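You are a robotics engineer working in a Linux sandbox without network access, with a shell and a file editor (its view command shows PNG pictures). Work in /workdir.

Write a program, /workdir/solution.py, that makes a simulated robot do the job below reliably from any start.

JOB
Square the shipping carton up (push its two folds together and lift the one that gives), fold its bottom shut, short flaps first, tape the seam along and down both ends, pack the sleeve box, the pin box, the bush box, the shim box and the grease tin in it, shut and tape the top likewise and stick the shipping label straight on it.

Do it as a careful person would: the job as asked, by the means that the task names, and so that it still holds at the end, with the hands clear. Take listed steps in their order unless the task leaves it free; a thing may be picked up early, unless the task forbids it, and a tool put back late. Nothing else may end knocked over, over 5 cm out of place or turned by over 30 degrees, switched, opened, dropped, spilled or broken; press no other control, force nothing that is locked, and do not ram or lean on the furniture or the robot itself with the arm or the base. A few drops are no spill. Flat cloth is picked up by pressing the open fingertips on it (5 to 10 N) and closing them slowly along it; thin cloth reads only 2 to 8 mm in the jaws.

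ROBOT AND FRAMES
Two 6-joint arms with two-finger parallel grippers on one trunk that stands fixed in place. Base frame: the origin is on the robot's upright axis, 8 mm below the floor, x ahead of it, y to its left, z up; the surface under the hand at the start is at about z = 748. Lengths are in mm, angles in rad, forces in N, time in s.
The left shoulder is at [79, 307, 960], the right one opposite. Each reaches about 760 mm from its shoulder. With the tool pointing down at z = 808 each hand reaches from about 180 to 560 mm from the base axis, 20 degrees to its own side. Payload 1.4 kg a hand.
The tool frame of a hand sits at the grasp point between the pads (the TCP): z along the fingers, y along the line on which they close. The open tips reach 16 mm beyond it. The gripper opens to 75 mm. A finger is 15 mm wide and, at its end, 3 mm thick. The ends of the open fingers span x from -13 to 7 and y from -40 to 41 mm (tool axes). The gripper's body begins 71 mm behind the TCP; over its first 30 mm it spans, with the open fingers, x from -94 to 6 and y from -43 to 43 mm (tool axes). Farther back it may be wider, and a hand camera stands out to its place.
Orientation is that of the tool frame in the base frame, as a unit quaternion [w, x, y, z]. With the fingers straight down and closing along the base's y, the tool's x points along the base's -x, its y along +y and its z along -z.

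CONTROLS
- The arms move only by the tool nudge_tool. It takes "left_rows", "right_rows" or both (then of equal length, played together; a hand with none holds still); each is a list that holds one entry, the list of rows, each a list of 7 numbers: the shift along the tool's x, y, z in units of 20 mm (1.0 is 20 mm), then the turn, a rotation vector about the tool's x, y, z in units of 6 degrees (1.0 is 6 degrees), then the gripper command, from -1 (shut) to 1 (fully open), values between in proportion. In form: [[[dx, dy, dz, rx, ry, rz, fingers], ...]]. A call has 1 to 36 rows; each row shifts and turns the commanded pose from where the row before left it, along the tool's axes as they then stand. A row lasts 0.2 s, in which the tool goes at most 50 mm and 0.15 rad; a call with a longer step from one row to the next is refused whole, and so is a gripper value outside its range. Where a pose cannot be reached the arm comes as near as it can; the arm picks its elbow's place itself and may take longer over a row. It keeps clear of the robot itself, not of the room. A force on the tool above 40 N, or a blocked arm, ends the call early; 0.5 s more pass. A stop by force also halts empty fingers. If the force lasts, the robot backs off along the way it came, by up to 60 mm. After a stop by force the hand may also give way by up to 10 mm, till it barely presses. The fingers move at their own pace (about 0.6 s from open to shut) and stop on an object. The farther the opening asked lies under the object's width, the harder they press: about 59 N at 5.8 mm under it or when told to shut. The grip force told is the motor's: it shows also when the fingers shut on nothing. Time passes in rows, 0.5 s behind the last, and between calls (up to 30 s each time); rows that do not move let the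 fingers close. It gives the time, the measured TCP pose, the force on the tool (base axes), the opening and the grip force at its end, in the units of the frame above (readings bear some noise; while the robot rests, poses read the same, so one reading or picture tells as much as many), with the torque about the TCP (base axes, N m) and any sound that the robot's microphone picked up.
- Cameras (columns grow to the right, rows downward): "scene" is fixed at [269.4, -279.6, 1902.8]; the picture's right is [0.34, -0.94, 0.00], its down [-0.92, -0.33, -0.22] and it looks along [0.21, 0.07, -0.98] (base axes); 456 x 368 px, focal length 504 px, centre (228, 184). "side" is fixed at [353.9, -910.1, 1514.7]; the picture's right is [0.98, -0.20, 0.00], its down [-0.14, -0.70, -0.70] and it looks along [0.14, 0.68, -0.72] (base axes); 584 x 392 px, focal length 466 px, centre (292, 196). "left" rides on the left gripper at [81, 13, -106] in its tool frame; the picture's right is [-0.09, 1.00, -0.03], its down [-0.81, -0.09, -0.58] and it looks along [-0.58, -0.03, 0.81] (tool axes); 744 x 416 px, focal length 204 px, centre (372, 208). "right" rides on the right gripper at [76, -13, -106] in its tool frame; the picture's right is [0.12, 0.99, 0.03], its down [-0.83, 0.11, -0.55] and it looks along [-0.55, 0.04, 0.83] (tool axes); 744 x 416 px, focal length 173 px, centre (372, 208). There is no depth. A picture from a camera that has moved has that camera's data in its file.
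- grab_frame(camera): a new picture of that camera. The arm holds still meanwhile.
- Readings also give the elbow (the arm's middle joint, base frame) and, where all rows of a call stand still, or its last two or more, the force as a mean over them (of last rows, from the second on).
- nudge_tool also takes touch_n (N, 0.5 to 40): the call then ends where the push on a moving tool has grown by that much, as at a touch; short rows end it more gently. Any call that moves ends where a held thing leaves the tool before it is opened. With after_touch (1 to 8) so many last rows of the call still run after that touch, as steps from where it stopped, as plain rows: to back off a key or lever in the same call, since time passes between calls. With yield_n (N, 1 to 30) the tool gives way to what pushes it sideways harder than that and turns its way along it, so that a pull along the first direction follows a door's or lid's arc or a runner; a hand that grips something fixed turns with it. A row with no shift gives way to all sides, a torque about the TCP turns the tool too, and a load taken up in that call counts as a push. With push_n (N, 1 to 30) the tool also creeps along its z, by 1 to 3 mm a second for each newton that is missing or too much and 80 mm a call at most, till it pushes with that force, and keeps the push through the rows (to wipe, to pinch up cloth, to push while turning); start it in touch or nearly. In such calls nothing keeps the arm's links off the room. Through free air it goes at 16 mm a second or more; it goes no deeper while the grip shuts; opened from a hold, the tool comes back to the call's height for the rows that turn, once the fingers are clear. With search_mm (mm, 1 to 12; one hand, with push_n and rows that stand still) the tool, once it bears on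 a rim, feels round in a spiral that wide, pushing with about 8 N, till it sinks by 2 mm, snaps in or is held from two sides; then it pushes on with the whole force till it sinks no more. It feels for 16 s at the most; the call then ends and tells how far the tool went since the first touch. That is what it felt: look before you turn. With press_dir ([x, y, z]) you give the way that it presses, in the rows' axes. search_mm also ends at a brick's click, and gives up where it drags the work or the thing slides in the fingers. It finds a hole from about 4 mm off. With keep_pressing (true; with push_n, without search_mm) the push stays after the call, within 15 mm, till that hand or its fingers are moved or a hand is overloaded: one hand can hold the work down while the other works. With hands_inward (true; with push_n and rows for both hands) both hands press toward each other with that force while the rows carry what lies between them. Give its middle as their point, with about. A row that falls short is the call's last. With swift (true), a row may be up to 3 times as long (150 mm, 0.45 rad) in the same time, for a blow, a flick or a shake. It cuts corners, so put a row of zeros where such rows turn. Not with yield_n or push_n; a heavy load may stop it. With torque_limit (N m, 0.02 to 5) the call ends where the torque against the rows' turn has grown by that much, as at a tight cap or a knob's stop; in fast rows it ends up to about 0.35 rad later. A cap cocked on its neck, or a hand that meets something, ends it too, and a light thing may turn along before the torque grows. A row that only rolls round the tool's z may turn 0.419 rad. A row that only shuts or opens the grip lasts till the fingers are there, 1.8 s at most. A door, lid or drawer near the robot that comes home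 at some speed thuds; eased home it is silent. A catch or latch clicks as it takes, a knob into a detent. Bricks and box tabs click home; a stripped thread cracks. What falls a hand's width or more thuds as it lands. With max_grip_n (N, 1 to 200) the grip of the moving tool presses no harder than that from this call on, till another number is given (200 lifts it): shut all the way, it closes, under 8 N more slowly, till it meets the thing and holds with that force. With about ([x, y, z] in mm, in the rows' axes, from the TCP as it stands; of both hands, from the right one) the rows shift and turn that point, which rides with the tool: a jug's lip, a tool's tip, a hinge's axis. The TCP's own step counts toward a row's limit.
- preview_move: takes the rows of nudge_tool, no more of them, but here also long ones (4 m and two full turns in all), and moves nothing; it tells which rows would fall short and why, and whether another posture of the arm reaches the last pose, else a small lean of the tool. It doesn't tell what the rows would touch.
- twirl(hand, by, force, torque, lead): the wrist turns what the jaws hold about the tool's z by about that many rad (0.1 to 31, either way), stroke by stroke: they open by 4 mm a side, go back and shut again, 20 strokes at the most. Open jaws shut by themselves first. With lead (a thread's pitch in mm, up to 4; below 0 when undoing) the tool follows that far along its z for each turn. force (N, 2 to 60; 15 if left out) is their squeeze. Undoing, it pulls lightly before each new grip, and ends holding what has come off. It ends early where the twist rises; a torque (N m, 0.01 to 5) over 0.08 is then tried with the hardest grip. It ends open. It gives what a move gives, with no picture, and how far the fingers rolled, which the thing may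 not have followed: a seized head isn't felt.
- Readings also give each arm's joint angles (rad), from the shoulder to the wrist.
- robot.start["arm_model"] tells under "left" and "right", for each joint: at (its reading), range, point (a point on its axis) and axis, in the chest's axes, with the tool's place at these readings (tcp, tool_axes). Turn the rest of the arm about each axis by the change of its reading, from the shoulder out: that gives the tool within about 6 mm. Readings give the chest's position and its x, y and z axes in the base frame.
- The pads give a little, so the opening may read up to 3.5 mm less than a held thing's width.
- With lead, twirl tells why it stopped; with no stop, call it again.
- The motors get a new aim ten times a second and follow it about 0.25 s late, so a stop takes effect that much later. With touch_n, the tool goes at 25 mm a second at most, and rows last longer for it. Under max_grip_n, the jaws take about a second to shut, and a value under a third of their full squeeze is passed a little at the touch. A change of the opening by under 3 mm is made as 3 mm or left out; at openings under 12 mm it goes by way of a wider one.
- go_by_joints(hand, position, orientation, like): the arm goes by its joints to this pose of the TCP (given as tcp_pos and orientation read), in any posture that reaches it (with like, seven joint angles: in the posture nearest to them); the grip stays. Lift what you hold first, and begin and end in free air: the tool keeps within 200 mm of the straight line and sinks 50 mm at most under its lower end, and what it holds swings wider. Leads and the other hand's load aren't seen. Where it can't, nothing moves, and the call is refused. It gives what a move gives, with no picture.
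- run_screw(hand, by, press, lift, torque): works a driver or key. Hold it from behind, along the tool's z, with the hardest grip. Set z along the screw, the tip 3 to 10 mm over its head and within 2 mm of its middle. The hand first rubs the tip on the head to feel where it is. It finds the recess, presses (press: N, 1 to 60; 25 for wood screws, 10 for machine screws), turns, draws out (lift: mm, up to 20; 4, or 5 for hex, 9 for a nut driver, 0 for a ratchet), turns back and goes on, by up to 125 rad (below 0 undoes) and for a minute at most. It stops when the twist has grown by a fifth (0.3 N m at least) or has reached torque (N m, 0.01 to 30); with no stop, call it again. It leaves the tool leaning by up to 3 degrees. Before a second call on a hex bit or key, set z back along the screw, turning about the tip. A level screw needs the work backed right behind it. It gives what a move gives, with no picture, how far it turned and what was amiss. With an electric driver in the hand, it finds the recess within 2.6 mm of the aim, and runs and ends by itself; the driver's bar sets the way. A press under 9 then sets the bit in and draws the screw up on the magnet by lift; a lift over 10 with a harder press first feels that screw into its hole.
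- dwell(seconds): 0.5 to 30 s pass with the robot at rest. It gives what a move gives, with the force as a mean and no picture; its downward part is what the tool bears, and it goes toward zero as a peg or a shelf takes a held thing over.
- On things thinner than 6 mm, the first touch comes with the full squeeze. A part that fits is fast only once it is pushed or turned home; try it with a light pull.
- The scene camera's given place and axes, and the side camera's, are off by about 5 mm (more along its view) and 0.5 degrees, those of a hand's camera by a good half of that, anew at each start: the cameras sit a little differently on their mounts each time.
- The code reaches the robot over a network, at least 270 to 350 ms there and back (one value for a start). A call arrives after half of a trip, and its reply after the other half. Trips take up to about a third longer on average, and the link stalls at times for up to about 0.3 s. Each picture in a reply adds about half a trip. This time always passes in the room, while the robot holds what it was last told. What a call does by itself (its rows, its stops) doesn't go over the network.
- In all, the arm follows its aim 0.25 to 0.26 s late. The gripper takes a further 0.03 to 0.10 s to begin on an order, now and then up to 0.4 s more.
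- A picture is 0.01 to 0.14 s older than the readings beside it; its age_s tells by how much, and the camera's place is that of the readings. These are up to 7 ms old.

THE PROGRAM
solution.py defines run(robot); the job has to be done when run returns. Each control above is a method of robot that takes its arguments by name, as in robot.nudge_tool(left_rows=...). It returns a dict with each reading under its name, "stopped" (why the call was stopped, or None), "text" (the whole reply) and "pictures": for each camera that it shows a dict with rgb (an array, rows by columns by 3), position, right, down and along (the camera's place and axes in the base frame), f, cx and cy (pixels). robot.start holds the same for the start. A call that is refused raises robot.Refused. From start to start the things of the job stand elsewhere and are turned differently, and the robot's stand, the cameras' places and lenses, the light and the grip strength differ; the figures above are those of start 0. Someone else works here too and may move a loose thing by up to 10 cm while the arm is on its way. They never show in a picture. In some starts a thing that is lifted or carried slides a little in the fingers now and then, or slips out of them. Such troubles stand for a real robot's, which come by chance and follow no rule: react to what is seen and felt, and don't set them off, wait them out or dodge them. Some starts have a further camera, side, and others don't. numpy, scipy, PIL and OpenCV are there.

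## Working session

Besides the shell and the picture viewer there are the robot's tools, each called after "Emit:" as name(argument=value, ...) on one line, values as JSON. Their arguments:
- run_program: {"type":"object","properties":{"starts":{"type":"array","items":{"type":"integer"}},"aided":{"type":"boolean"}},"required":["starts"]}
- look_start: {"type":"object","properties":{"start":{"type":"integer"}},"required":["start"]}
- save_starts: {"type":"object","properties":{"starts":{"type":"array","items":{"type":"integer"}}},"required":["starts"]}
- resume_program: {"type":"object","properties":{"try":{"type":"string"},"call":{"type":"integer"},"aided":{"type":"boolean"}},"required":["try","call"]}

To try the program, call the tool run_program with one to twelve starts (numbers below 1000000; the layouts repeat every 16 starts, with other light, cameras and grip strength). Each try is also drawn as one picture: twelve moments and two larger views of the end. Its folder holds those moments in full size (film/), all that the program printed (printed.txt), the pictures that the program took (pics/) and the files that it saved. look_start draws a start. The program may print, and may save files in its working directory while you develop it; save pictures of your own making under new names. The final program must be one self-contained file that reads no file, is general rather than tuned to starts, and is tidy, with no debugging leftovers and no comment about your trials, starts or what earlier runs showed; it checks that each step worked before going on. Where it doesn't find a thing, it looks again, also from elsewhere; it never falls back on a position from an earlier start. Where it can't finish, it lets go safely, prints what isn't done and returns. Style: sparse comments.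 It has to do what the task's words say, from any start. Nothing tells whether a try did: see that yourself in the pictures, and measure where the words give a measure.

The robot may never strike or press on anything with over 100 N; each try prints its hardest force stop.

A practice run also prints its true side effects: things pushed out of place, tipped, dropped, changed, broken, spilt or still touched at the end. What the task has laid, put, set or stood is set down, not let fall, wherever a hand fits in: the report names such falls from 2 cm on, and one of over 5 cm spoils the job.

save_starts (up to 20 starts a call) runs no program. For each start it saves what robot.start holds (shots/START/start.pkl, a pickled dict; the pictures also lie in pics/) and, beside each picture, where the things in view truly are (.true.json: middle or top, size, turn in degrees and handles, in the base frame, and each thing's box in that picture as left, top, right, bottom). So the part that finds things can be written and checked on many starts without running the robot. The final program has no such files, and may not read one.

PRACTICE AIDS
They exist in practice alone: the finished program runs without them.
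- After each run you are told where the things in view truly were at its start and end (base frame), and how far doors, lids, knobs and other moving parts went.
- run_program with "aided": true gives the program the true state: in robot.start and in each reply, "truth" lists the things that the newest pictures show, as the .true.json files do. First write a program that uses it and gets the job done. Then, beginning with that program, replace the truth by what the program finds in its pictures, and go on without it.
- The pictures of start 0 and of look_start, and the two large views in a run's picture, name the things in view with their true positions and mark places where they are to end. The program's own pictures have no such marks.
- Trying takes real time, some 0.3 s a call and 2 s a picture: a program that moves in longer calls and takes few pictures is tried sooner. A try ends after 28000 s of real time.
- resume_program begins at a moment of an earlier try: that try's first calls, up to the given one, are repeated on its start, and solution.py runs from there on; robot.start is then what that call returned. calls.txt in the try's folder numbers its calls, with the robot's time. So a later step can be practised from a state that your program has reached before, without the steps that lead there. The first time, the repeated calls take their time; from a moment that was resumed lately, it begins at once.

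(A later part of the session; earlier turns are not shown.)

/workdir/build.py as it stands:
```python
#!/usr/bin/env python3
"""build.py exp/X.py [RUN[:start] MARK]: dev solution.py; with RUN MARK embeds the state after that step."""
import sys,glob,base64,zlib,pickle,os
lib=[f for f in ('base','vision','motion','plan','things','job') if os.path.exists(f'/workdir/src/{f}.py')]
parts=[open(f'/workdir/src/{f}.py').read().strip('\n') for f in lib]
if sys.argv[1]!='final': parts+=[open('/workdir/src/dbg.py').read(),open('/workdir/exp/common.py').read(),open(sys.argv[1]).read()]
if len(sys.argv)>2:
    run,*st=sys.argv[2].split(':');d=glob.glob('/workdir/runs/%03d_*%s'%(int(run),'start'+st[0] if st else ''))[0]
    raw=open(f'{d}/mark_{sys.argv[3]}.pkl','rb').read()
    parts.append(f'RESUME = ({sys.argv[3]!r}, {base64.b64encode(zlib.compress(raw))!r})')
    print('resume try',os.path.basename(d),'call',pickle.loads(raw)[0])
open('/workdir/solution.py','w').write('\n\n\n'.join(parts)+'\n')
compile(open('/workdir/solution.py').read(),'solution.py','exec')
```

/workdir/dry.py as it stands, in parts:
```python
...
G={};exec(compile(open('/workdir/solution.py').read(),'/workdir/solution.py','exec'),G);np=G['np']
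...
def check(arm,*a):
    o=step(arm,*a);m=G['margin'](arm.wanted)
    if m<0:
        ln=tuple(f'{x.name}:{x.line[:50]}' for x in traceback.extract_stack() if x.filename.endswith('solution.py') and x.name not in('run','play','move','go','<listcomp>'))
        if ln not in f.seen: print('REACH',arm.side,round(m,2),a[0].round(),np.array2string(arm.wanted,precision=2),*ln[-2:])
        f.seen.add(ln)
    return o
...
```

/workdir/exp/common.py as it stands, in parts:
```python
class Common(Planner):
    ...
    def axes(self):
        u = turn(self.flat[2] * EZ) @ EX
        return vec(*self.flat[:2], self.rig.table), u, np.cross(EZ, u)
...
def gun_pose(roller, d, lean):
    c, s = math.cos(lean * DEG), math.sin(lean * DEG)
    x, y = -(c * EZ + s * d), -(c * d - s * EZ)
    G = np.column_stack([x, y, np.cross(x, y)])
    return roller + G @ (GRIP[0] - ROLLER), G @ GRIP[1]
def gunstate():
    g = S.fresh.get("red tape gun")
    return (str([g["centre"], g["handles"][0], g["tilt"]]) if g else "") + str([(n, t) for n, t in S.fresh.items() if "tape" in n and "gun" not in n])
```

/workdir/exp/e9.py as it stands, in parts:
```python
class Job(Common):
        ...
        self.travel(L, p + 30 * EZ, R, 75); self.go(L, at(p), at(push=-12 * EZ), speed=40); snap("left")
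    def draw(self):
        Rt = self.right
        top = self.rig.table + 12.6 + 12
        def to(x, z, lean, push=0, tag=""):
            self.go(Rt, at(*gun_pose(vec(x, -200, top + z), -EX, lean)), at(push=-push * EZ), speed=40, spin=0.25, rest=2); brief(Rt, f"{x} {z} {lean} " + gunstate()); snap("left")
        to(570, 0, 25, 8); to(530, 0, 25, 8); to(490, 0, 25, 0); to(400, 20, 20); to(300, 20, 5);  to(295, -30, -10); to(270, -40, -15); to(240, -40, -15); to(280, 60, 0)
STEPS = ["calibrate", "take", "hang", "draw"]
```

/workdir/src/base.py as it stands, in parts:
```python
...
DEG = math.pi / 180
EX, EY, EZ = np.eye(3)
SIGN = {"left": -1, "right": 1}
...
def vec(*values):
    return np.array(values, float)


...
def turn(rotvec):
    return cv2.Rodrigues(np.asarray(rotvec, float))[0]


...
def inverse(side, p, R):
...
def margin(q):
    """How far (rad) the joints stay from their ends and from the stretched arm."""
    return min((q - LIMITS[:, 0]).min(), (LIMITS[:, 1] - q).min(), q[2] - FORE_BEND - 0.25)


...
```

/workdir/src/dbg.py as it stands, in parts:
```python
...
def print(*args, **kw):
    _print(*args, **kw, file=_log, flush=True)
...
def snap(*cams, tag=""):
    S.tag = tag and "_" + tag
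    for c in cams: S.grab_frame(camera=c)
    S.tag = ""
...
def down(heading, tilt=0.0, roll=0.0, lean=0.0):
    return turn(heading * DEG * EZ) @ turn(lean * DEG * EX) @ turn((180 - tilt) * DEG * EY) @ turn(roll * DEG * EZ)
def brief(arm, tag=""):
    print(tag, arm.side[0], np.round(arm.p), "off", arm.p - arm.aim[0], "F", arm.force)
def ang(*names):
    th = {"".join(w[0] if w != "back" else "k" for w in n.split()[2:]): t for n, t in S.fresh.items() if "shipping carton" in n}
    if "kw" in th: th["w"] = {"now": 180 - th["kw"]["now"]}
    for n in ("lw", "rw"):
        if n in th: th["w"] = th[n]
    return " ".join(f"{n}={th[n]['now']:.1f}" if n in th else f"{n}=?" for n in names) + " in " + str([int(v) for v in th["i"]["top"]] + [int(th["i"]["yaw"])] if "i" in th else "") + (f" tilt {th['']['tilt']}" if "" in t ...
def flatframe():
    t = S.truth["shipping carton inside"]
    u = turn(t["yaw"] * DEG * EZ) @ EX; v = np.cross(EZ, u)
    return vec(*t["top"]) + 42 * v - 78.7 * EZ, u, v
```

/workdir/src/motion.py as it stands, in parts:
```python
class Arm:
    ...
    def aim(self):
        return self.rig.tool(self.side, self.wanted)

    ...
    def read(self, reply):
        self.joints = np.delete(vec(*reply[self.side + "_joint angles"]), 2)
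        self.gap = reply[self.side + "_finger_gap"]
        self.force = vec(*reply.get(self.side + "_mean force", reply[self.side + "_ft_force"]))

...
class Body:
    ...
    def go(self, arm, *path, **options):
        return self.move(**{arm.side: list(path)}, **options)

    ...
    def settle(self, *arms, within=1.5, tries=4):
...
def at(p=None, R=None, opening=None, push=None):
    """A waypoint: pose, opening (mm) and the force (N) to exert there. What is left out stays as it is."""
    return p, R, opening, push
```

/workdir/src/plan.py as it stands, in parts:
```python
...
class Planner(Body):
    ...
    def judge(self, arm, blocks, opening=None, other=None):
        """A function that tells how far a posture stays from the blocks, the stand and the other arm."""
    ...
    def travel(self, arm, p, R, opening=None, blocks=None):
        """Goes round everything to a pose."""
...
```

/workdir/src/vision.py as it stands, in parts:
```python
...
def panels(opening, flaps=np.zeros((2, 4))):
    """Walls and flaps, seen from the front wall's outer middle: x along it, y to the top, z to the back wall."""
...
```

Emit:
resume_program(try="026_start6", call=48, aided=true)

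```text
start 6: the program ran to its end; ended at 169 s after 30 calls; force stops 0; side effects: order carton left is still touched; order carton left bottom is still touched; order gun is still touched; picture: runs/034_start6/film.png
truly, at the start (base frame, mm): shipping carton middle [510.0, -92.0, 750.0], turned -80.0 degrees; sleeve box middle [406.0, 142.0, 762.0], turned -83.0 degrees; shipping carton inside top [469.0, -99.0, 826.0], turned -80.0 degrees; pin box middle [507.0, 183.0, 762.0], turned 64.0 degrees; bush box middle [390.0, 277.0, 764.0], turned 160.0 degrees; shim box middle [563.0, 117.0, 761.0], turned 174.0 degrees; grease tin middle [547.0, 291.0, 763.0], turned 33.0 degrees; shipping label middle [667.0, 138.0, 823.0], turned -92.0 degrees; shipping carton left bottom flap middle [423.0, -72.0, 756.0], turned to 0.0 degrees (shut 90.0, open 0.0); shipping carton front bottom flap middle [426.0, -107.0, 750.0], turned to 0.0 degrees (shut 90.0, open 0.0); shipping carton left wall middle [504.0, -57.0, 756.0], turned to 2.0 degrees (shut 90.0, open 0.0); shipping carton back bottom flap middle [453.0, -255.0, 759.0], turned to 0.0 degrees (shut 90.0, open 0.0); shipping carton right bottom flap middle [463.0, -289.0, 752.0], turned to -0.0 degrees (shut 90.0, open 0.0); shipping carton back wall middle [538.0, -239.0, 759.0], turned to 178.0 degrees (shut 90.0, open 0.0); shipping carton left top flap middle [585.0, -42.0, 756.0], turned to 0.0 degrees (shut 90.0, open 0.0); shipping carton front top flap middle [595.0, -76.0, 750.0], turned to 0.0 degrees (shut 90.0, open 0.0)
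truly, at the end (base frame, mm): shipping carton middle [511.0, -92.0, 750.0], turned -80.0 degrees; sleeve box middle [406.0, 142.0, 762.0], turned -83.0 degrees; shipping carton inside top [469.0, -99.0, 826.0], turned -80.0 degrees; pin box middle [507.0, 183.0, 762.0], turned 64.0 degrees; bush box middle [390.0, 277.0, 764.0], turned 160.0 degrees; shim box middle [563.0, 117.0, 761.0], turned 174.0 degrees; grease tin middle [547.0, 291.0, 763.0], turned 33.0 degrees; shipping label middle [667.0, 138.0, 823.0], turned -92.0 degrees; shipping carton left wall middle [505.0, -57.0, 756.0], turned to 2.0 degrees (shut 90.0, open 0.0); shipping carton left bottom flap middle [423.0, -72.0, 756.0], turned to 0.3 degrees (shut 90.0, open 0.0); shipping carton front bottom flap middle [426.0, -107.0, 750.0], turned to -0.0 degrees (shut 90.0, open 0.0); red tape gun middle [332.0, -196.0, 975.0], turned 165.0 degrees; shipping carton left top flap middle [586.0, -43.0, 756.0], turned to 0.0 degrees (shut 90.0, open 0.0); shipping carton front top flap middle [596.0, -76.0, 750.0], turned to 0.0 degrees (shut 90.0, open 0.0); shipping carton back wall middle [538.0, -239.0, 759.0], turned to 178.0 degrees (shut 90.0, open 0.0); shipping carton back bottom flap middle [453.0, -255.0, 759.0], turned to 0.0 degrees (shut 90.0, open 0.0)
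truly, parts that move: shipping carton left bottom flap turns from 90 (shut) to 0 (open) degrees: 0 at the start, 0 to 0.3 on the way, 0.3 at the end; shipping carton front bottom flap turns from 90 (shut) to 0 (open) degrees: 0 at the start, 0 to 0 on the way, -0 at the end; shipping carton left wall turns from 90 (shut) to 0 (open) degrees: 2 at the start, 2 to 2 on the way, 2 at the end; shipping carton back bottom flap turns from 90 (shut) to 0 (open) degrees: 0 at the start, 0 to 0 on the way, 0 at the end; shipping carton right bottom flap turns from 90 (shut) to 0 (open) degrees: -0 at the start, -0 to -0 on the way, -0 at the end; shipping carton back wall turns from 90 (shut) to 0 (open) degrees: 178 at the start, 178 to 178 on the way, 178 at the end; shipping carton left top flap turns from 90 (shut) to 0 (open) degrees: 0 at the start, 0 to 0 on the way, 0 at the end; shipping carton front top flap turns from 90 (shut) to 0 (open) degrees: 0 at the start, 0 to 0 on the way, 0 at the end
```

```bash
cd /workdir && ./lg; grep -v "LAG" runs/034*/text.txt; cut -d'|' -f2- runs/034*/text.txt | sed 's/LAG.*//; s/[a-z]* joints allow[^]]*]//' | sort -u; GAMMA=0.7 ./mont.py last left 3 0.65
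```

```text
22.0 [[539.0, -490.0, 777.0], [445.0, -475.0, 777.0], 0][]
[[537.0, -489.0, 898.0], [443.0, -474.0, 900.0], 1][] r [ 486. -490.  901.] off [ 0.8  2.  -2.3] F [-1.4  0.6 -7.8]
== take call 54 t 122
[[557.0, -197.0, 961.0], [504.0, -198.0, 1040.0], 91][] r [ 519. -194. 1000.] off [0.4 0.6 0.2] F [-7.   2.9 -5.4]
== hang call 60 t 137
570 0 25 [[555.0, -196.0, 922.0], [501.0, -198.0, 1001.0], 91][] r [ 518. -195.  958.] off [-0.9  0.2 -3.9] F [-1.4  0.2  4.6]
530 0 25 [[520.0, -194.0, 922.0], [463.0, -196.0, 997.0], 90][] r [ 482. -196.  956.] off [ 3.5 -0.8 -5.3] F [ 5.5 -1.4  0.8]
490 0 25 [[477.0, -195.0, 922.0], [422.0, -197.0, 1000.0], 90][] r [ 440. -196.  960.] off [ 1.  -0.6 -1.5] F [ 5.6 -1.6 -5.2]
400 20 20 [[399.0, -195.0, 945.0], [353.0, -197.0, 1028.0], 91][] r [ 365. -195.  985.] off [-0.3  0.3 -0.2] F [ 4.8 -1.6 -3.7]
300 20 5 [[337.0, -194.0, 943.0], [314.0, -197.0, 1035.0], 91][] r [ 314. -194.  989.] off [-2.4  0.9  1.8] F [ 4.4 -1.2 -3.6]
295 -30 -10 [[370.0, -197.0, 878.0], [371.0, -199.0, 973.0], 91][] r [ 359. -195.  927.] off [-1.7  0.1  0.4] F [-4.6  1.1 -3.7]
270 -40 -15 [[359.0, -197.0, 862.0], [367.0, -199.0, 957.0], 91][] r [ 353. -196.  912.] off [ 1.2 -1.3  1.7] F [ 0.5  0.6 -2.4]
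240 -40 -15 [[326.0, -195.0, 860.0], [336.0, -197.0, 955.0], 91][] r [ 321. -195.  911.] off [-0.5  0.3  0.8] F [ 4.4 -1.3 -5.3]
280 60 0 [[332.0, -196.0, 975.0], [317.0, -197.0, 1069.0], 90][] r [ 312. -195. 1024.] off [-1.4  0.5 -1.2] F [-0.1  1.3 -6.8]
== draw call 78 t 168
  
/workdir/runs/034_start6 10
```

View /workdir/v/m.png

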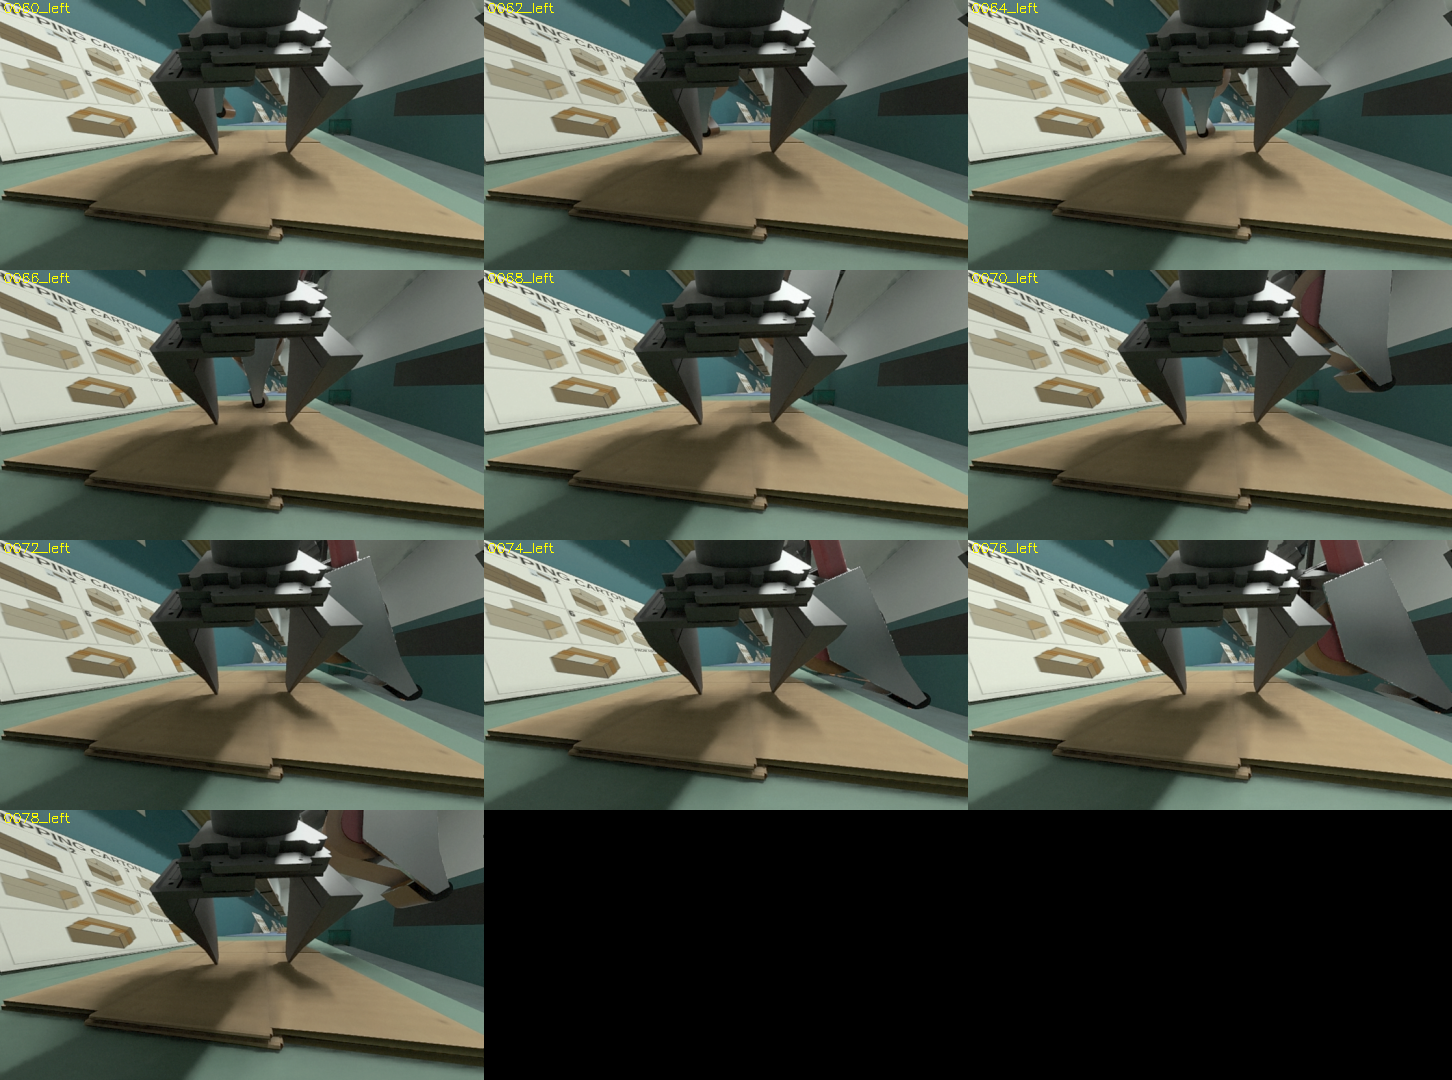

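```bash
cd /workdir && ls runs/034*/film; python3 -c "
import cv2,glob,numpy as np
f=sorted(glob.glob('runs/034*/film/*'))
im=cv2.imread(glob.glob('runs/034*/film.png')[0]);cv2.imwrite('v/m.png',im[600:])"; cat runs/034*/printed.txt | head
```

```text
00_104s.png
01_111s.png
02_111s.png
03_117s.png
04_127s.png
05_135s.png
06_135s.png
07_143s.png
08_151s.png
09_161s.png
10_161s.png
11_169s.png
```

View /workdir/v/m.png

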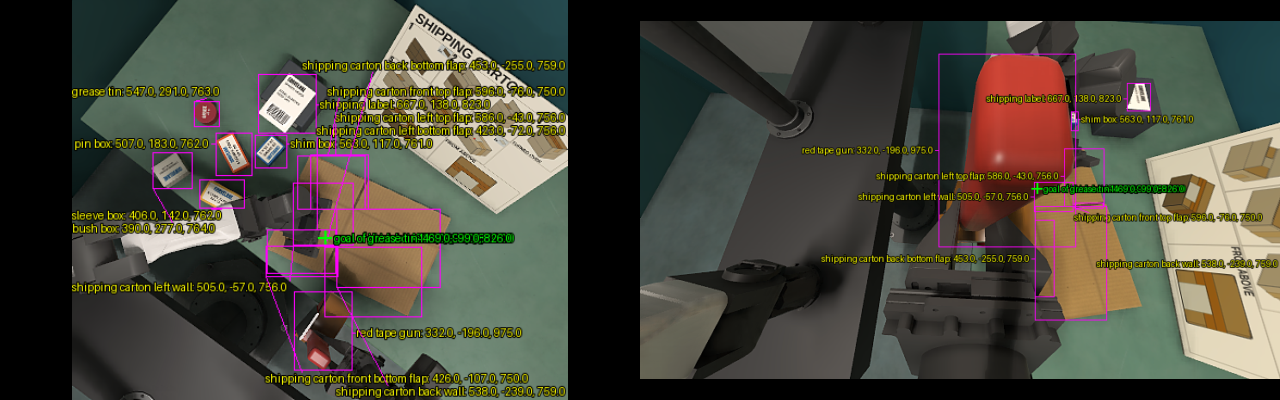

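```bash
cd /workdir && python3 - <<'E'
s=open('/workdir/exp/e9.py').read()
a=s.index("    def draw")
s=s[:a]+'''    def draw(self):
        Rt, L = self.right, self.left
        c, u, v = self.axes()
        self.go(L, at(push=0 * EZ), at(L.aim[0] + 100 * EZ + 200 * EY))
        def to(x, z, lean, push=0, pic=False):
            self.go(Rt, at(*gun_pose(c - 35 * u + x * v + (z + 22) * EZ, -v, lean)), at(push=-push * EZ), speed=40, spin=0.25, rest=3); brief(Rt, f"{x} {z} {lean} " + gunstate())
            if pic: snap("left")
        self.go(Rt, at(*gun_pose(c - 35 * u + 40 * v + 60 * EZ, -v, 45))); self.settle(Rt)
        to(40, 0, 45, 20); to(0, 0, 45, 20); to(-45, 0, 45, 0); to(-70, 30, 30, 0, True)
        to(40, 20, 30); to(40, 0, 30, 6); to(-45, 0, 10, 6);  to(-45, 0, 0, 20); to(-70, 0, 0, 0); to(-90, 30, 0, 0, True)
        to(-45, 0, 20, 15); to(45, 0, 25, 0); to(45, 30, 25, 0); to(-80, 40, 25, 0, True)
STEPS = ["hang", "draw"]
'''
open('/workdir/exp/e9.py','w').write(s)
E
./build.py exp/e9.py 34 hang; ./dry.py 6
```

```text
resume try 034_start6 call 60
dry 16 calls 53 s
```

Emit:
resume_program(try="034_start6", call=60, aided=true)

```text
start 6: the program ran to its end; ended at 198 s after 23 calls; force stops 0; side effects: order gun is still touched; picture: runs/035_start6/film.png
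truly, at the start (base frame, mm): shipping carton middle [510.0, -92.0, 750.0], turned -80.0 degrees; sleeve box middle [406.0, 142.0, 762.0], turned -83.0 degrees; shipping carton inside top [469.0, -99.0, 826.0], turned -80.0 degrees; pin box middle [507.0, 183.0, 762.0], turned 64.0 degrees; bush box middle [390.0, 277.0, 764.0], turned 160.0 degrees; shim box middle [563.0, 117.0, 761.0], turned 174.0 degrees; grease tin middle [547.0, 291.0, 763.0], turned 33.0 degrees; shipping label middle [667.0, 138.0, 823.0], turned -92.0 degrees; shipping carton left bottom flap middle [423.0, -72.0, 756.0], turned to 0.0 degrees (shut 90.0, open 0.0); shipping carton front bottom flap middle [426.0, -107.0, 750.0], turned to 0.0 degrees (shut 90.0, open 0.0); shipping carton left wall middle [504.0, -57.0, 756.0], turned to 2.0 degrees (shut 90.0, open 0.0); shipping carton back bottom flap middle [453.0, -255.0, 759.0], turned to 0.0 degrees (shut 90.0, open 0.0); shipping carton right bottom flap middle [463.0, -289.0, 752.0], turned to -0.0 degrees (shut 90.0, open 0.0); shipping carton back wall middle [538.0, -239.0, 759.0], turned to 178.0 degrees (shut 90.0, open 0.0); shipping carton left top flap middle [585.0, -42.0, 756.0], turned to 0.0 degrees (shut 90.0, open 0.0); shipping carton front top flap middle [595.0, -76.0, 750.0], turned to 0.0 degrees (shut 90.0, open 0.0)
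truly, at the end (base frame, mm): shipping carton middle [545.0, -105.0, 750.0], turned -91.0 degrees; sleeve box middle [406.0, 142.0, 762.0], turned -83.0 degrees; shipping carton inside top [503.0, -104.0, 826.0], turned -91.0 degrees; pin box middle [507.0, 183.0, 762.0], turned 64.0 degrees; bush box middle [390.0, 277.0, 764.0], turned 160.0 degrees; shim box middle [563.0, 117.0, 761.0], turned 174.0 degrees; grease tin middle [547.0, 291.0, 763.0], turned 33.0 degrees; shipping label middle [667.0, 138.0, 823.0], turned -92.0 degrees; red tape gun middle [410.0, -72.0, 960.0], turned 14.0 degrees; shipping carton left bottom flap middle [463.0, -69.0, 756.0], turned to 0.2 degrees (shut 90.0, open 0.0); label feeder middle [693.0, 137.0, 785.0], turned -92.0 degrees; shipping carton left wall middle [545.0, -70.0, 756.0], turned to 2.0 degrees (shut 90.0, open 0.0); shipping carton front bottom flap middle [458.0, -104.0, 750.0], turned to 0.0 degrees (shut 90.0, open 0.0); shipping carton left top flap middle [628.0, -72.0, 756.0], turned to 0.0 degrees (shut 90.0, open 0.0); shipping carton back bottom flap middle [456.0, -254.0, 759.0], turned to 0.0 degrees (shut 90.0, open 0.0); shipping carton front top flap middle [631.0, -107.0, 750.0], turned to 0.0 degrees (shut 90.0, open 0.0)
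truly, parts that move: shipping carton left bottom flap turns from 90 (shut) to 0 (open) degrees: 0 at the start, 0 to 0.5 on the way, 0.2 at the end; shipping carton front bottom flap turns from 90 (shut) to 0 (open) degrees: 0 at the start, 0 to 0 on the way, 0 at the end; shipping carton left wall turns from 90 (shut) to 0 (open) degrees: 2 at the start, 2 to 2 on the way, 2 at the end; shipping carton back bottom flap turns from 90 (shut) to 0 (open) degrees: 0 at the start, 0 to 0 on the way, 0 at the end; shipping carton right bottom flap turns from 90 (shut) to 0 (open) degrees: -0 at the start, -0 to -0 on the way, -0 at the end; shipping carton back wall turns from 90 (shut) to 0 (open) degrees: 178 at the start, 178 to 178 on the way, 178 at the end; shipping carton left top flap turns from 90 (shut) to 0 (open) degrees: 0 at the start, 0 to 0 on the way, 0 at the end; shipping carton front top flap turns from 90 (shut) to 0 (open) degrees: 0 at the start, 0 to 0 on the way, 0 at the end
```

```bash
cd /workdir && ./lg | cut -c1-150; cat > tx <<'E'
#!/bin/bash
d=$(ls -d /workdir/runs/* | sort -t/ -k4 -n | tail -1); [ -n "$1" ] && d=$(ls -d /workdir/runs/$(printf %03d $1)_*); sed 's/LAG.*//; s/[a-z]* joints allow[^]]*]//g; s/time_s: [0-9.]*//; s/|//g' $d/text.txt | grep '[a-z]' | cut -c1-200
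E
chmod +x tx; ./tx; GAMMA=0.7 ./mont.py last left 3 0.65
```

```text
40 0 45 [[470.0, -57.0, 898.0], [389.0, -76.0, 944.0], 87][] r [425. -68. 909.] off [ -6.8  -2.7 -21.3] F [-1.1 -0.  10.4]
0 0 45 [[442.0, -71.0, 897.0], [358.0, -85.0, 940.0], 85][] r [395. -78. 908.] off [  2.4  -5.7 -22.6] F [3.  0.7 5.1]
-45 0 45 [[393.0, -77.0, 905.0], [315.0, -92.0, 958.0], 90][] r [347. -82. 926.] off [-0.9 -1.  -3.7] F [ 2.2  0.5 -7.2]
-70 30 30 [[404.0, -73.0, 949.0], [344.0, -86.0, 1022.0], 91][] r [366. -79. 982.] off [-1.9 -1.6 -2. ] F [-5.7  0.6 -4.8]
40 20 30 [[511.0, -51.0, 938.0], [451.0, -64.0, 1011.0], 91][] r [473. -57. 972.] off [-3.2 -0.  -1.3] F [-6.3  0.5 -4.1]
40 0 30 [[511.0, -50.0, 918.0], [449.0, -64.0, 989.0], 91][] r [473. -58. 949.] off [-3.3 -0.9 -5.2] F [-2.5  0.3  2.9]
-45 0 10 [[482.0, -56.0, 918.0], [450.0, -64.0, 1007.0], 91][] r [456. -62. 962.] off [-1.5 -0.9 -3.9] F [-6.   0.6  0.6]
-45 0 0 [[481.0, -58.0, 895.0], [487.0, -57.0, 990.0], 90][] r [475. -60. 939.] off [-16.5  -5.3 -23.6] F [-0.7  1.3 15. ]
-70 0 0 [[475.0, -60.0, 902.0], [467.0, -63.0, 996.0], 91][] r [461. -62. 953.] off [ -5.8  -2.3 -10.3] F [ 0.8  0.2 -6.9]
-90 30 0 [[466.0, -62.0, 940.0], [454.0, -66.0, 1035.0], 91][] r [448. -63. 991.] off [ 1.5  0.2 -2.3] F [ 7.6  0.2 -3.8]
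-45 0 20 [[453.0, -63.0, 920.0], [408.0, -73.0, 1003.0], 91][] r [421. -68. 955.] off [-3.2 -0.9 -8. ] F [1.9 0.3 8.7]
45 0 25 [[531.0, -47.0, 919.0], [477.0, -59.0, 996.0], 91][] r [497. -54. 955.] off [-0.4  0.1 -3.8] F [-3.3  0.1 -3. ]
45 30 25 [[529.0, -47.0, 943.0], [477.0, -59.0, 1022.0], 91][] r [495. -54. 982.] off [-1.7 -0.4 -7.2] F [-0.5  0.4 -7.6]
-80 40 25 [[410.0, -72.0, 960.0], [358.0, -84.0, 1039.0], 91][] r [374. -76. 997.] off [ 0.3  0.2 -1.7] F [ 5.9 -1.2 -3.4]
== draw call 83 t 197
/workdir/runs/035_start6 3
```

View /workdir/v/m.png

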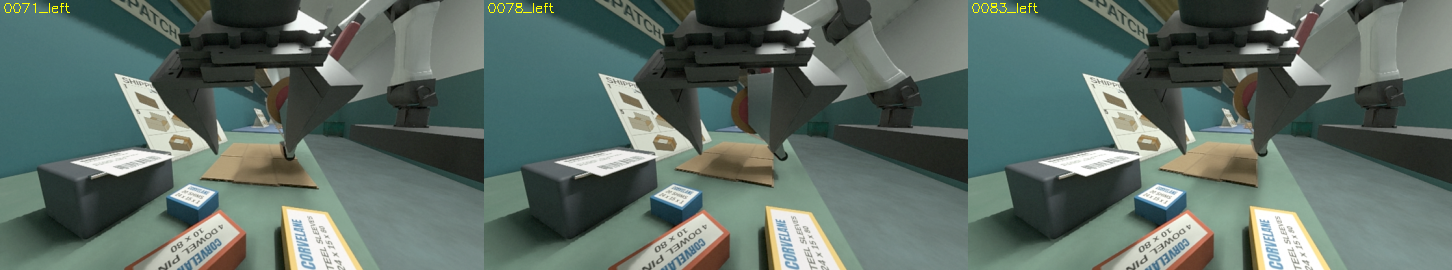

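```bash
cd /workdir && cat > exp/e8.py <<'E'
class Job(Common):
    def over(self):
        c, u, v = flatframe(); c[2] = self.rig.table; L, Rt = self.left, self.right
        R = Rt.aim[1]
        tip = vec(2, -np.sign(R[2, 1]) * 40.5, 15.5)
        def arc(a):
            r = max(130, 146 - a / 2); a = a * DEG
            return c + 110 * u - 30 * v + 3.7 * EZ + r * (math.cos(a) * u + math.sin(a) * EZ) + 6 * (math.sin(a) * u - math.cos(a) * EZ) - R @ tip
        self.go(Rt, *[at(arc(x)) for x in range(60, 151, 10)], speed=80, rest=2); brief(Rt, ang("w"))
        self.go(Rt, *[at(arc(x)) for x in range(140, 69, -10)], at(arc(70) + 80 * EZ + 30 * u), speed=80, rest=2); brief(Rt, ang("w"))
        self.bodies = vec(*c) + panels(86 * DEG) @ turn(math.atan2(u[1], u[0]) * EZ).T
        p = L.aim[0]
        self.go(L, at(push=0 * EZ), at(p + 20 * EZ), at(p + 20 * EZ - 100 * u + 10 * v), at(p - 100 * u + 10 * v), at(push=-15 * EZ), speed=60)
    def flap(self):
        c, u, v = flatframe(); c[2] = self.rig.table; L, Rt = self.left, self.right
        R = down(15, 62, -90)
        def arc(a):
            a = a * DEG
            return c + 95 * u - 48 * v + 155.5 * EZ + 64 * (-math.cos(a) * v - math.sin(a) * EZ) + 3 * (math.cos(a) * EZ - math.sin(a) * v) - R @ vec(2, 0, 15.5)
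        self.travel(Rt, arc(-25), R, 0); self.settle(Rt)
        now = -25
        for a in (15, -10, 30, -10, 60, 0, 90, 10, 110, 20, 125, 20):
            self.go(Rt, *[at(arc(x)) for x in np.linspace(now, a, 2 + abs(a - now) // 15)[1:]], speed=80, rest=3); now = a
            brief(Rt, f"{a} " + ang("w", "kbf"))
        snap("side", "right")
STEPS = ["scoop", "over", "flap"]
E
./build.py exp/e8.py 31 scoop; ./dry.py 6
```

```text
resume try 031_start6 call 88
REACH right -0.05 [ 482. -251.  951.] [-0.13  0.94  0.73  1.58  0.85 -0.24] over:self.go(Rt, *[at(arc(x)) for x in range(140, 69, -
REACH right -0.31 [ 483. -260.  984.] [-0.13  1.07  0.3   1.85  0.9  -0.33] travel:stop = self.swing(**{arm.side: [(*self.rig.tool(ar swing:return self.play({side: track + track[-1:] * (coun
dry 16 calls 53 s
```

```bash
cd /workdir && sed -i 's/at(arc(70) + 80 \* EZ + 30 \* u)/at(arc(70) + 50 * EZ + 40 * u - 50 * v, turn(-25 * DEG * EY) @ R)/' exp/e8.py && ./build.py exp/e8.py 31 scoop; ./dry.py 6
```

```text
resume try 031_start6 call 88
dry 16 calls 52 s
```

Emit:
resume_program(try="031_start6", call=88, aided=true)

```text
start 6: the program ran to its end; ended at 258 s after 22 calls; force stops 0; side effects: order carton front bottom is still touched; picture: runs/036_start6/film.png
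truly, at the start (base frame, mm): shipping carton middle [510.0, -92.0, 750.0], turned -80.0 degrees; sleeve box middle [406.0, 142.0, 762.0], turned -83.0 degrees; shipping carton inside top [469.0, -99.0, 826.0], turned -80.0 degrees; pin box middle [507.0, 183.0, 762.0], turned 64.0 degrees; bush box middle [390.0, 277.0, 764.0], turned 160.0 degrees; shim box middle [563.0, 117.0, 761.0], turned 174.0 degrees; grease tin middle [547.0, 291.0, 763.0], turned 33.0 degrees; shipping label middle [667.0, 138.0, 823.0], turned -92.0 degrees; shipping carton left bottom flap middle [423.0, -72.0, 756.0], turned to 0.0 degrees (shut 90.0, open 0.0); shipping carton front bottom flap middle [426.0, -107.0, 750.0], turned to 0.0 degrees (shut 90.0, open 0.0); shipping carton left wall middle [504.0, -57.0, 756.0], turned to 2.0 degrees (shut 90.0, open 0.0); shipping carton back bottom flap middle [453.0, -255.0, 759.0], turned to 0.0 degrees (shut 90.0, open 0.0); shipping carton right bottom flap middle [463.0, -289.0, 752.0], turned to -0.0 degrees (shut 90.0, open 0.0); shipping carton back wall middle [538.0, -239.0, 759.0], turned to 178.0 degrees (shut 90.0, open 0.0); shipping carton left top flap middle [585.0, -42.0, 756.0], turned to 0.0 degrees (shut 90.0, open 0.0); shipping carton front top flap middle [595.0, -76.0, 750.0], turned to 0.0 degrees (shut 90.0, open 0.0)
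truly, at the end (base frame, mm): shipping carton middle [513.0, -45.0, 750.0], turned -73.0 degrees; sleeve box middle [406.0, 142.0, 762.0], turned -83.0 degrees; shipping carton inside top [473.0, -57.0, 827.0], turned -73.0 degrees; pin box middle [507.0, 183.0, 762.0], turned 64.0 degrees; bush box middle [390.0, 277.0, 764.0], turned 160.0 degrees; shim box middle [561.0, 119.0, 761.0], turned 176.0 degrees; grease tin middle [547.0, 291.0, 763.0], turned 33.0 degrees; shipping label middle [667.0, 138.0, 823.0], turned -92.0 degrees; shipping carton left bottom flap middle [413.0, 3.0, 818.0], turned to 0.0 degrees (shut 90.0, open 0.0); shipping carton front bottom flap middle [431.0, -70.0, 750.0], turned to -0.0 degrees (shut 90.0, open 0.0); shipping carton back bottom flap middle [452.0, -140.0, 885.0], turned to -1.3 degrees (shut 90.0, open 0.0); shipping carton right bottom flap middle [477.0, -211.0, 816.0], turned to -1.5 degrees (shut 90.0, open 0.0); shipping carton left wall middle [492.0, 27.0, 818.0], turned to 60.6 degrees (shut 90.0, open 0.0); shipping carton right wall middle [556.0, -187.0, 816.0], turned to 60.6 degrees (shut 90.0, open 0.0); shipping carton back wall middle [534.0, -115.0, 884.0], turned to 119.4 degrees (shut 90.0, open 0.0); shipping carton left top flap middle [571.0, 50.0, 818.0], turned to 0.0 degrees (shut 90.0, open 0.0)
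truly, parts that move: shipping carton left bottom flap turns from 90 (shut) to 0 (open) degrees: 0 at the start, 0 to 0.1 on the way, 0 at the end; shipping carton front bottom flap turns from 90 (shut) to 0 (open) degrees: 0 at the start, -4.4 to 0 on the way, -0 at the end; shipping carton left wall turns from 90 (shut) to 0 (open) degrees: 2 at the start, 2 to 81.5 on the way, 60.6 at the end; shipping carton back bottom flap turns from 90 (shut) to 0 (open) degrees: 0 at the start, -1.3 to 3.8 on the way, -1.3 at the end; shipping carton right bottom flap turns from 90 (shut) to 0 (open) degrees: -0 at the start, -1.5 to -0 on the way, -1.5 at the end; shipping carton back wall turns from 90 (shut) to 0 (open) degrees: 178 at the start, 45 to 178 on the way, 119.4 at the end; shipping carton left top flap turns from 90 (shut) to 0 (open) degrees: 0 at the start, 0 to 0 on the way, 0 at the end; shipping carton front top flap turns from 90 (shut) to 0 (open) degrees: 0 at the start, 0 to 0 on the way, 0 at the end
```

```bash
cd /workdir && ./lg | cut -c1-150; ./tx
```

```text
w=135.0 in [451, -99, 826, -84] tilt 0 r [470. -96. 880.] off [  6.3 -19.3  18.7] F [  5.  -10.   14.4]
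w=81.5 in [451, -99, 827, -84] tilt 0 r [ 435. -281.  960.] off [ 0.5  0.2 -0.8] F [ 4.4 -0.8  1.2]
== over call 91 t 216
15 w=81.3 kbf=0.0 in [452, -98, 827, -84] tilt 0 r [ 400. -218.  948.] off [ 20.5 -15.4  49. ] F [  1.4 -11.5  12.4]
-10 w=81.3 kbf=0.0 in [452, -98, 827, -84] tilt 0 r [ 389. -222.  943.] off [ 10.2 -19.4  17. ] F [ 6.8 -4.  -2.8]
30 w=80.9 kbf=0.0 in [452, -95, 827, -85] tilt 0 r [ 405. -220.  928.] off [ 20.1 -18.4  44.9] F [  0.1 -12.7  12.7]
-10 w=80.8 kbf=0.0 in [451, -95, 827, -85] tilt 0 r [ 385. -226.  933.] off [  6.  -23.8   6.7] F [ 6.8 -5.8 -4.5]
60 w=77.2 kbf=3.8 in [454, -90, 827, -85] tilt 0 r [ 426. -216.  903.] off [ 19.1 -16.7  45.1] F [ -4.2 -11.1   9.5]
0 w=72.3 kbf=1.6 in [453, -90, 827, -85] tilt 0 r [ 382. -232.  917.] off [  4.6 -29.8   2.1] F [ 7.9 -8.5 -5.5]
90 w=42.5 kbf=1.8 in [460, -80, 827, -82] tilt 0 r [ 450. -204.  863.] off [11.3 -7.9 15.1] F [-1.4 -2.4  4.6]
10 w=50.8 kbf=1.6 in [456, -81, 827, -82] tilt 0 r [ 374. -237.  892.] off [ -4.  -34.2 -12. ] F [  6.2 -10.7  -4.5]
110 w=37.2 kbf=1.8 in [465, -70, 827, -80] tilt 0 r [ 463. -195.  854.] off [ 3.  -1.6  2.6] F [-3.2 -0.9  2.6]
20 w=50.4 kbf=1.6 in [464, -70, 827, -80] tilt 0 r [ 379. -232.  884.] off [ -1.  -30.   -8.9] F [ 6.8 -8.6 -5.3]
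125 w=59.9 kbf=0.4 in [476, -56, 829, -74] tilt 2 r [ 466. -193.  843.] off [ -9.4  -1.  -15.4] F [-5.4 -0.1 -3.5]
20 w=60.6 kbf=-1.3 in [473, -57, 827, -73] tilt 0 r [ 378. -231.  883.] off [ -2.3 -29.3 -10.4] F [ 6.9 -6.5 -6. ]
== flap call 110 t 257
92     the left forearm leant on something, up to 6 N 
93     the left forearm leant on something, up to 8 N 
94     the left forearm leant on something, up to 11 N 
95     the left forearm leant on something, up to 10 N 
96     the left forearm leant on something, up to 10 N 
97     the left forearm leant on something, up to 24 N 
98     the left forearm leant on something, up to 16 N 
99     the left forearm leant on something, up to 22 N 
100     the left forearm leant on something, up to 16 N 
101     the left forearm leant on something, up to 25 N 
102     the left forearm leant on something, up to 17 N 
103     the left forearm leant on something, up to 27 N 
104     the left forearm leant on something, up to 16 N 
105     the left forearm leant on something, up to 25 N 
106     the left forearm leant on something, up to 15 N 
107     the left forearm leant on something, up to 22 N 
108     the left forearm leant on something, up to 14 N 
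```

```bash
cd /workdir && python3 - <<'E'
s=open('/workdir/dry.py').read()
s=s.replace("    if m<0:\n","    J=G['J'];cl=J.judge(arm,[G['block'](G['vec'](160,-900,J.rig.table-50),900*G['EX'],1800*G['EY'],40*G['EZ'])])(arm.wanted)\n    if m<0 or cl<0:\n").replace("arm.side,round(m,2),","arm.side,round(m,2),'clear',round(cl),")
open('/workdir/dry.py','w').write(s)
s=open('/workdir/exp/e8.py').read()
a=s.index("    def flap")
s=s[:a]+'''    def flap(self):
        c, u, v = flatframe(); c[2] = self.rig.table; L, Rt = self.left, self.right
        p = c + 118 * u + 172 * EZ
        self.go(Rt, at(p + 40 * EZ, down(10, 25), 0), at(p), at(push=-12 * EZ))
        R = down(-25, 60, 90)
        def arc(a):
            a = a * DEG
            return c - 30 * u - 48 * v + 154 * EZ + 64 * (-math.cos(a) * v - math.sin(a) * EZ) + 3 * (math.cos(a) * EZ - math.sin(a) * v) - R @ vec(2, 0, 15.5)
        self.go(L, at(push=0 * EZ), at(L.aim[0] + 30 * EZ - 30 * v), at(L.aim[0] + 190 * EZ - 30 * v), at(arc(-25), R)); self.settle(L)
        now = -25
        for a in (15, -10, 30, -10, 60, 0, 90, 10, 110, 20, 125, 20):
            self.go(L, *[at(arc(x)) for x in np.linspace(now, a, 2 + abs(a - now) // 15)[1:]], speed=80, rest=3); now = a
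            brief(L, f"{a} " + ang("w", "kbf"))
        snap("side", "right")
STEPS = ["scoop", "over", "flap"]
'''
open('/workdir/exp/e8.py','w').write(s)
E
./build.py exp/e8.py 36 over; ./dry.py 6
```

```text
resume try 036_start6 call 91
dry 14 calls 39 s
```

Emit:
resume_program(try="036_start6", call=91, aided=true)

```text
start 6: the program ran to its end; ended at 259 s after 19 calls; force stops 0; side effects: order carton back is still touched; picture: runs/037_start6/film.png
truly, at the start (base frame, mm): shipping carton middle [510.0, -92.0, 750.0], turned -80.0 degrees; sleeve box middle [406.0, 142.0, 762.0], turned -83.0 degrees; shipping carton inside top [469.0, -99.0, 826.0], turned -80.0 degrees; pin box middle [507.0, 183.0, 762.0], turned 64.0 degrees; bush box middle [390.0, 277.0, 764.0], turned 160.0 degrees; shim box middle [563.0, 117.0, 761.0], turned 174.0 degrees; grease tin middle [547.0, 291.0, 763.0], turned 33.0 degrees; shipping label middle [667.0, 138.0, 823.0], turned -92.0 degrees; shipping carton left bottom flap middle [423.0, -72.0, 756.0], turned to 0.0 degrees (shut 90.0, open 0.0); shipping carton front bottom flap middle [426.0, -107.0, 750.0], turned to 0.0 degrees (shut 90.0, open 0.0); shipping carton left wall middle [504.0, -57.0, 756.0], turned to 2.0 degrees (shut 90.0, open 0.0); shipping carton back bottom flap middle [453.0, -255.0, 759.0], turned to 0.0 degrees (shut 90.0, open 0.0); shipping carton right bottom flap middle [463.0, -289.0, 752.0], turned to -0.0 degrees (shut 90.0, open 0.0); shipping carton back wall middle [538.0, -239.0, 759.0], turned to 178.0 degrees (shut 90.0, open 0.0); shipping carton left top flap middle [585.0, -42.0, 756.0], turned to 0.0 degrees (shut 90.0, open 0.0); shipping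 carton front top flap middle [595.0, -76.0, 750.0], turned to 0.0 degrees (shut 90.0, open 0.0)
truly, at the end (base frame, mm): shipping carton middle [531.0, -21.0, 750.0], turned -97.0 degrees; sleeve box middle [405.0, 143.0, 762.0], turned -83.0 degrees; shipping carton inside top [490.0, -16.0, 827.0], turned -97.0 degrees; pin box middle [507.0, 183.0, 762.0], turned 64.0 degrees; bush box middle [390.0, 277.0, 764.0], turned 160.0 degrees; shim box middle [563.0, 117.0, 761.0], turned 174.0 degrees; grease tin middle [547.0, 291.0, 763.0], turned 33.0 degrees; shipping label middle [667.0, 138.0, 823.0], turned -92.0 degrees; shipping carton right wall middle [511.0, -189.0, 798.0], turned to 39.5 degrees (shut 90.0, open 0.0); shipping carton back bottom flap middle [432.0, -126.0, 848.0], turned to 1.6 degrees (shut 90.0, open 0.0); shipping carton right bottom flap middle [429.0, -179.0, 798.0], turned to -0.2 degrees (shut 90.0, open 0.0); shipping carton back wall middle [518.0, -136.0, 849.0], turned to 140.5 degrees (shut 90.0, open 0.0); shipping carton right top flap middle [593.0, -199.0, 798.0], turned to -0.0 degrees (shut 90.0, open 0.0); shipping carton back top flap middle [603.0, -146.0, 849.0], turned to 0.0 degrees (shut 90.0, open 0.0); shipping carton left bottom flap middle [456.0, 41.0, 800.0], turned to 1.1 degrees (shut 90.0, open 0.0); shipping carton front bottom flap middle [446.0, -11.0, 750.0], turned to 0.6 degrees (shut 90.0, open 0.0)
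truly, parts that move: shipping carton left bottom flap turns from 90 (shut) to 0 (open) degrees: 0 at the start, 0 to 1.3 on the way, 1.1 at the end; shipping carton front bottom flap turns from 90 (shut) to 0 (open) degrees: 0 at the start, -0.1 to 0.6 on the way, 0.6 at the end; shipping carton left wall turns from 90 (shut) to 0 (open) degrees: 2 at the start, 2 to 81.5 on the way, 37.7 at the end; shipping carton back bottom flap turns from 90 (shut) to 0 (open) degrees: 0 at the start, 0 to 3.8 on the way, 1.6 at the end; shipping carton right bottom flap turns from 90 (shut) to 0 (open) degrees: -0 at the start, -0.2 to -0 on the way, -0.2 at the end; shipping carton back wall turns from 90 (shut) to 0 (open) degrees: 178 at the start, 45 to 178 on the way, 140.5 at the end; shipping carton left top flap turns from 90 (shut) to 0 (open) degrees: 0 at the start, 0 to 0 on the way, 0 at the end; shipping carton front top flap turns from 90 (shut) to 0 (open) degrees: 0 at the start, 0 to 0 on the way, 0 at the end
```

```bash
cd /workdir && ./lg | cut -c1-150; ./tx
```

```text
15 w=69.6 kbf=3.8 in [451, -98, 826, -84] tilt 0 l [370. -74. 904.] off [ 3.  -2.   6.1] F [-0.3  0.3  3.5]
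-10 w=69.5 kbf=1.5 in [451, -98, 826, -84] tilt 0 l [368. -71. 924.] off [ 1.8  1.8 -1. ] F [ 0.  -0.1 -3. ]
30 w=39.5 kbf=1.1 in [447, -20, 826, -96] tilt 0 l [373. -74. 882.] off [ 0.6 -1.7  0.2] F [-0.8 -0.4  1.9]
-10 w=39.5 kbf=1.1 in [447, -20, 826, -96] tilt 0 l [368. -71. 924.] off [ 1.6  1.7 -1.5] F [ 0.1 -0.4 -2.7]
60 w=37.9 kbf=1.2 in [450, -20, 826, -96] tilt 0 l [394. -70. 859.] off [-0.4 -0.7  2.1] F [-2.6  3.3  3.1]
0 w=39.5 kbf=1.2 in [450, -20, 826, -96] tilt 0 l [365. -71. 912.] off [-0.2  1.7 -2. ] F [ 1.  -0.1 -3.2]
90 w=34.2 kbf=1.4 in [465, -17, 826, -95] tilt 0 l [427. -69. 852.] off [ 0.8 -2.8  4.4] F [-3.4  4.1  3.4]
10 w=39.5 kbf=1.4 in [462, -18, 826, -95] tilt 0 l [366. -71. 901.] off [-0.1  1.3 -1.9] F [ 0.7  1.1 -3.2]
110 w=35.0 kbf=1.7 in [479, -16, 826, -96] tilt 0 l [449. -65. 853.] off [ 0.7 -1.4  2.7] F [-3.1  3.6  1.9]
20 w=39.5 kbf=1.6 in [474, -17, 826, -96] tilt 0 l [369. -72. 892.] off [ 0.6  0.5 -0.6] F [ 1.   0.8 -2.8]
125 w=37.7 kbf=1.6 in [494, -15, 826, -97] tilt 0 l [463. -63. 859.] off [-0.1 -0.6  1.8] F [-2.9  3.3  1.4]
20 w=39.5 kbf=1.6 in [490, -16, 827, -97] tilt 0 l [368. -72. 891.] off [-0.5  0.5 -1. ] F [ 0.8  0.4 -2.8]
== flap call 110 t 258
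```

```bash
cd /workdir
cat > /tmp/t.py <<'E'
exec(open('/workdir/tools/common.py').read())
u=-EY;v=EX;T=740
def poses(side,x,y,t0,lean,roll,z0,z1):
    s=SIGN[side]
    R0=turn(t0*DEG*u)@turn(s*lean*DEG*v)@turn(math.pi*EY)@turn(roll*DEG*EZ)
    for th,z in ((0,z0),(10,150),(45,160),(80,150),(90,z1)):
        R=turn(-th*DEG*u)@R0
        yield vec(x,y,T+z)+s*114*u-R@vec(2,0,15),R
for side in SIGN:
  for y in (-100,-170,-240,-300):
    print(side,y,end=' ')
    for x in (360,400,440,480):
        b=max((round(float(min(margin(inverse(side,*pr)) for pr in poses(side,x,y,t0,lean,roll,79,79))),2),t0,lean,roll) for t0 in range(40,111,10) for lean in (35,45,55,65) for roll in (-90,-60,-30,0,30,60,90))
        print(x,b,end=' ')
    print()
E
python3 /tmp/t.py
```

```text
left -100 360 (0.44, 50, 45, -30) 400 (0.44, 50, 55, -30) 440 (0.45, 60, 55, 0) 480 (0.44, 60, 55, -60) 
left -170 360 (0.54, 50, 45, 90) 400 (0.51, 60, 45, 0) 440 (0.48, 60, 55, -30) 480 (0.39, 70, 65, -30) 
left -240 360 (0.58, 60, 45, 0) 400 (0.52, 60, 55, 30) 440 (0.45, 60, 55, -30) 480 (0.44, 70, 65, -30) 
left -300 360 (0.58, 60, 55, 30) 400 (0.53, 60, 65, 0) 440 (0.49, 70, 65, 0) 480 (0.38, 80, 65, -30) 
right -100 360 (0.3, 70, 55, 30) 400 (0.3, 70, 55, 90) 440 (0.25, 70, 45, 90) 480 (0.23, 80, 55, 60) 
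right -170 360 (0.27, 70, 35, 90) 400 (0.21, 70, 35, 90) 440 (0.21, 80, 45, 60) 480 (0.13, 80, 45, 90) 
right -240 360 (0.19, 80, 35, 0) 400 (0.22, 80, 35, 90) 440 (0.15, 80, 35, 90) 480 (-0.02, 80, 35, 90) 
right -300 360 (0.11, 80, 35, 90) 400 (0.06, 80, 35, 90) 440 (-0.04, 90, 45, 90) 480 (-0.05, 90, 35, 90) 
```

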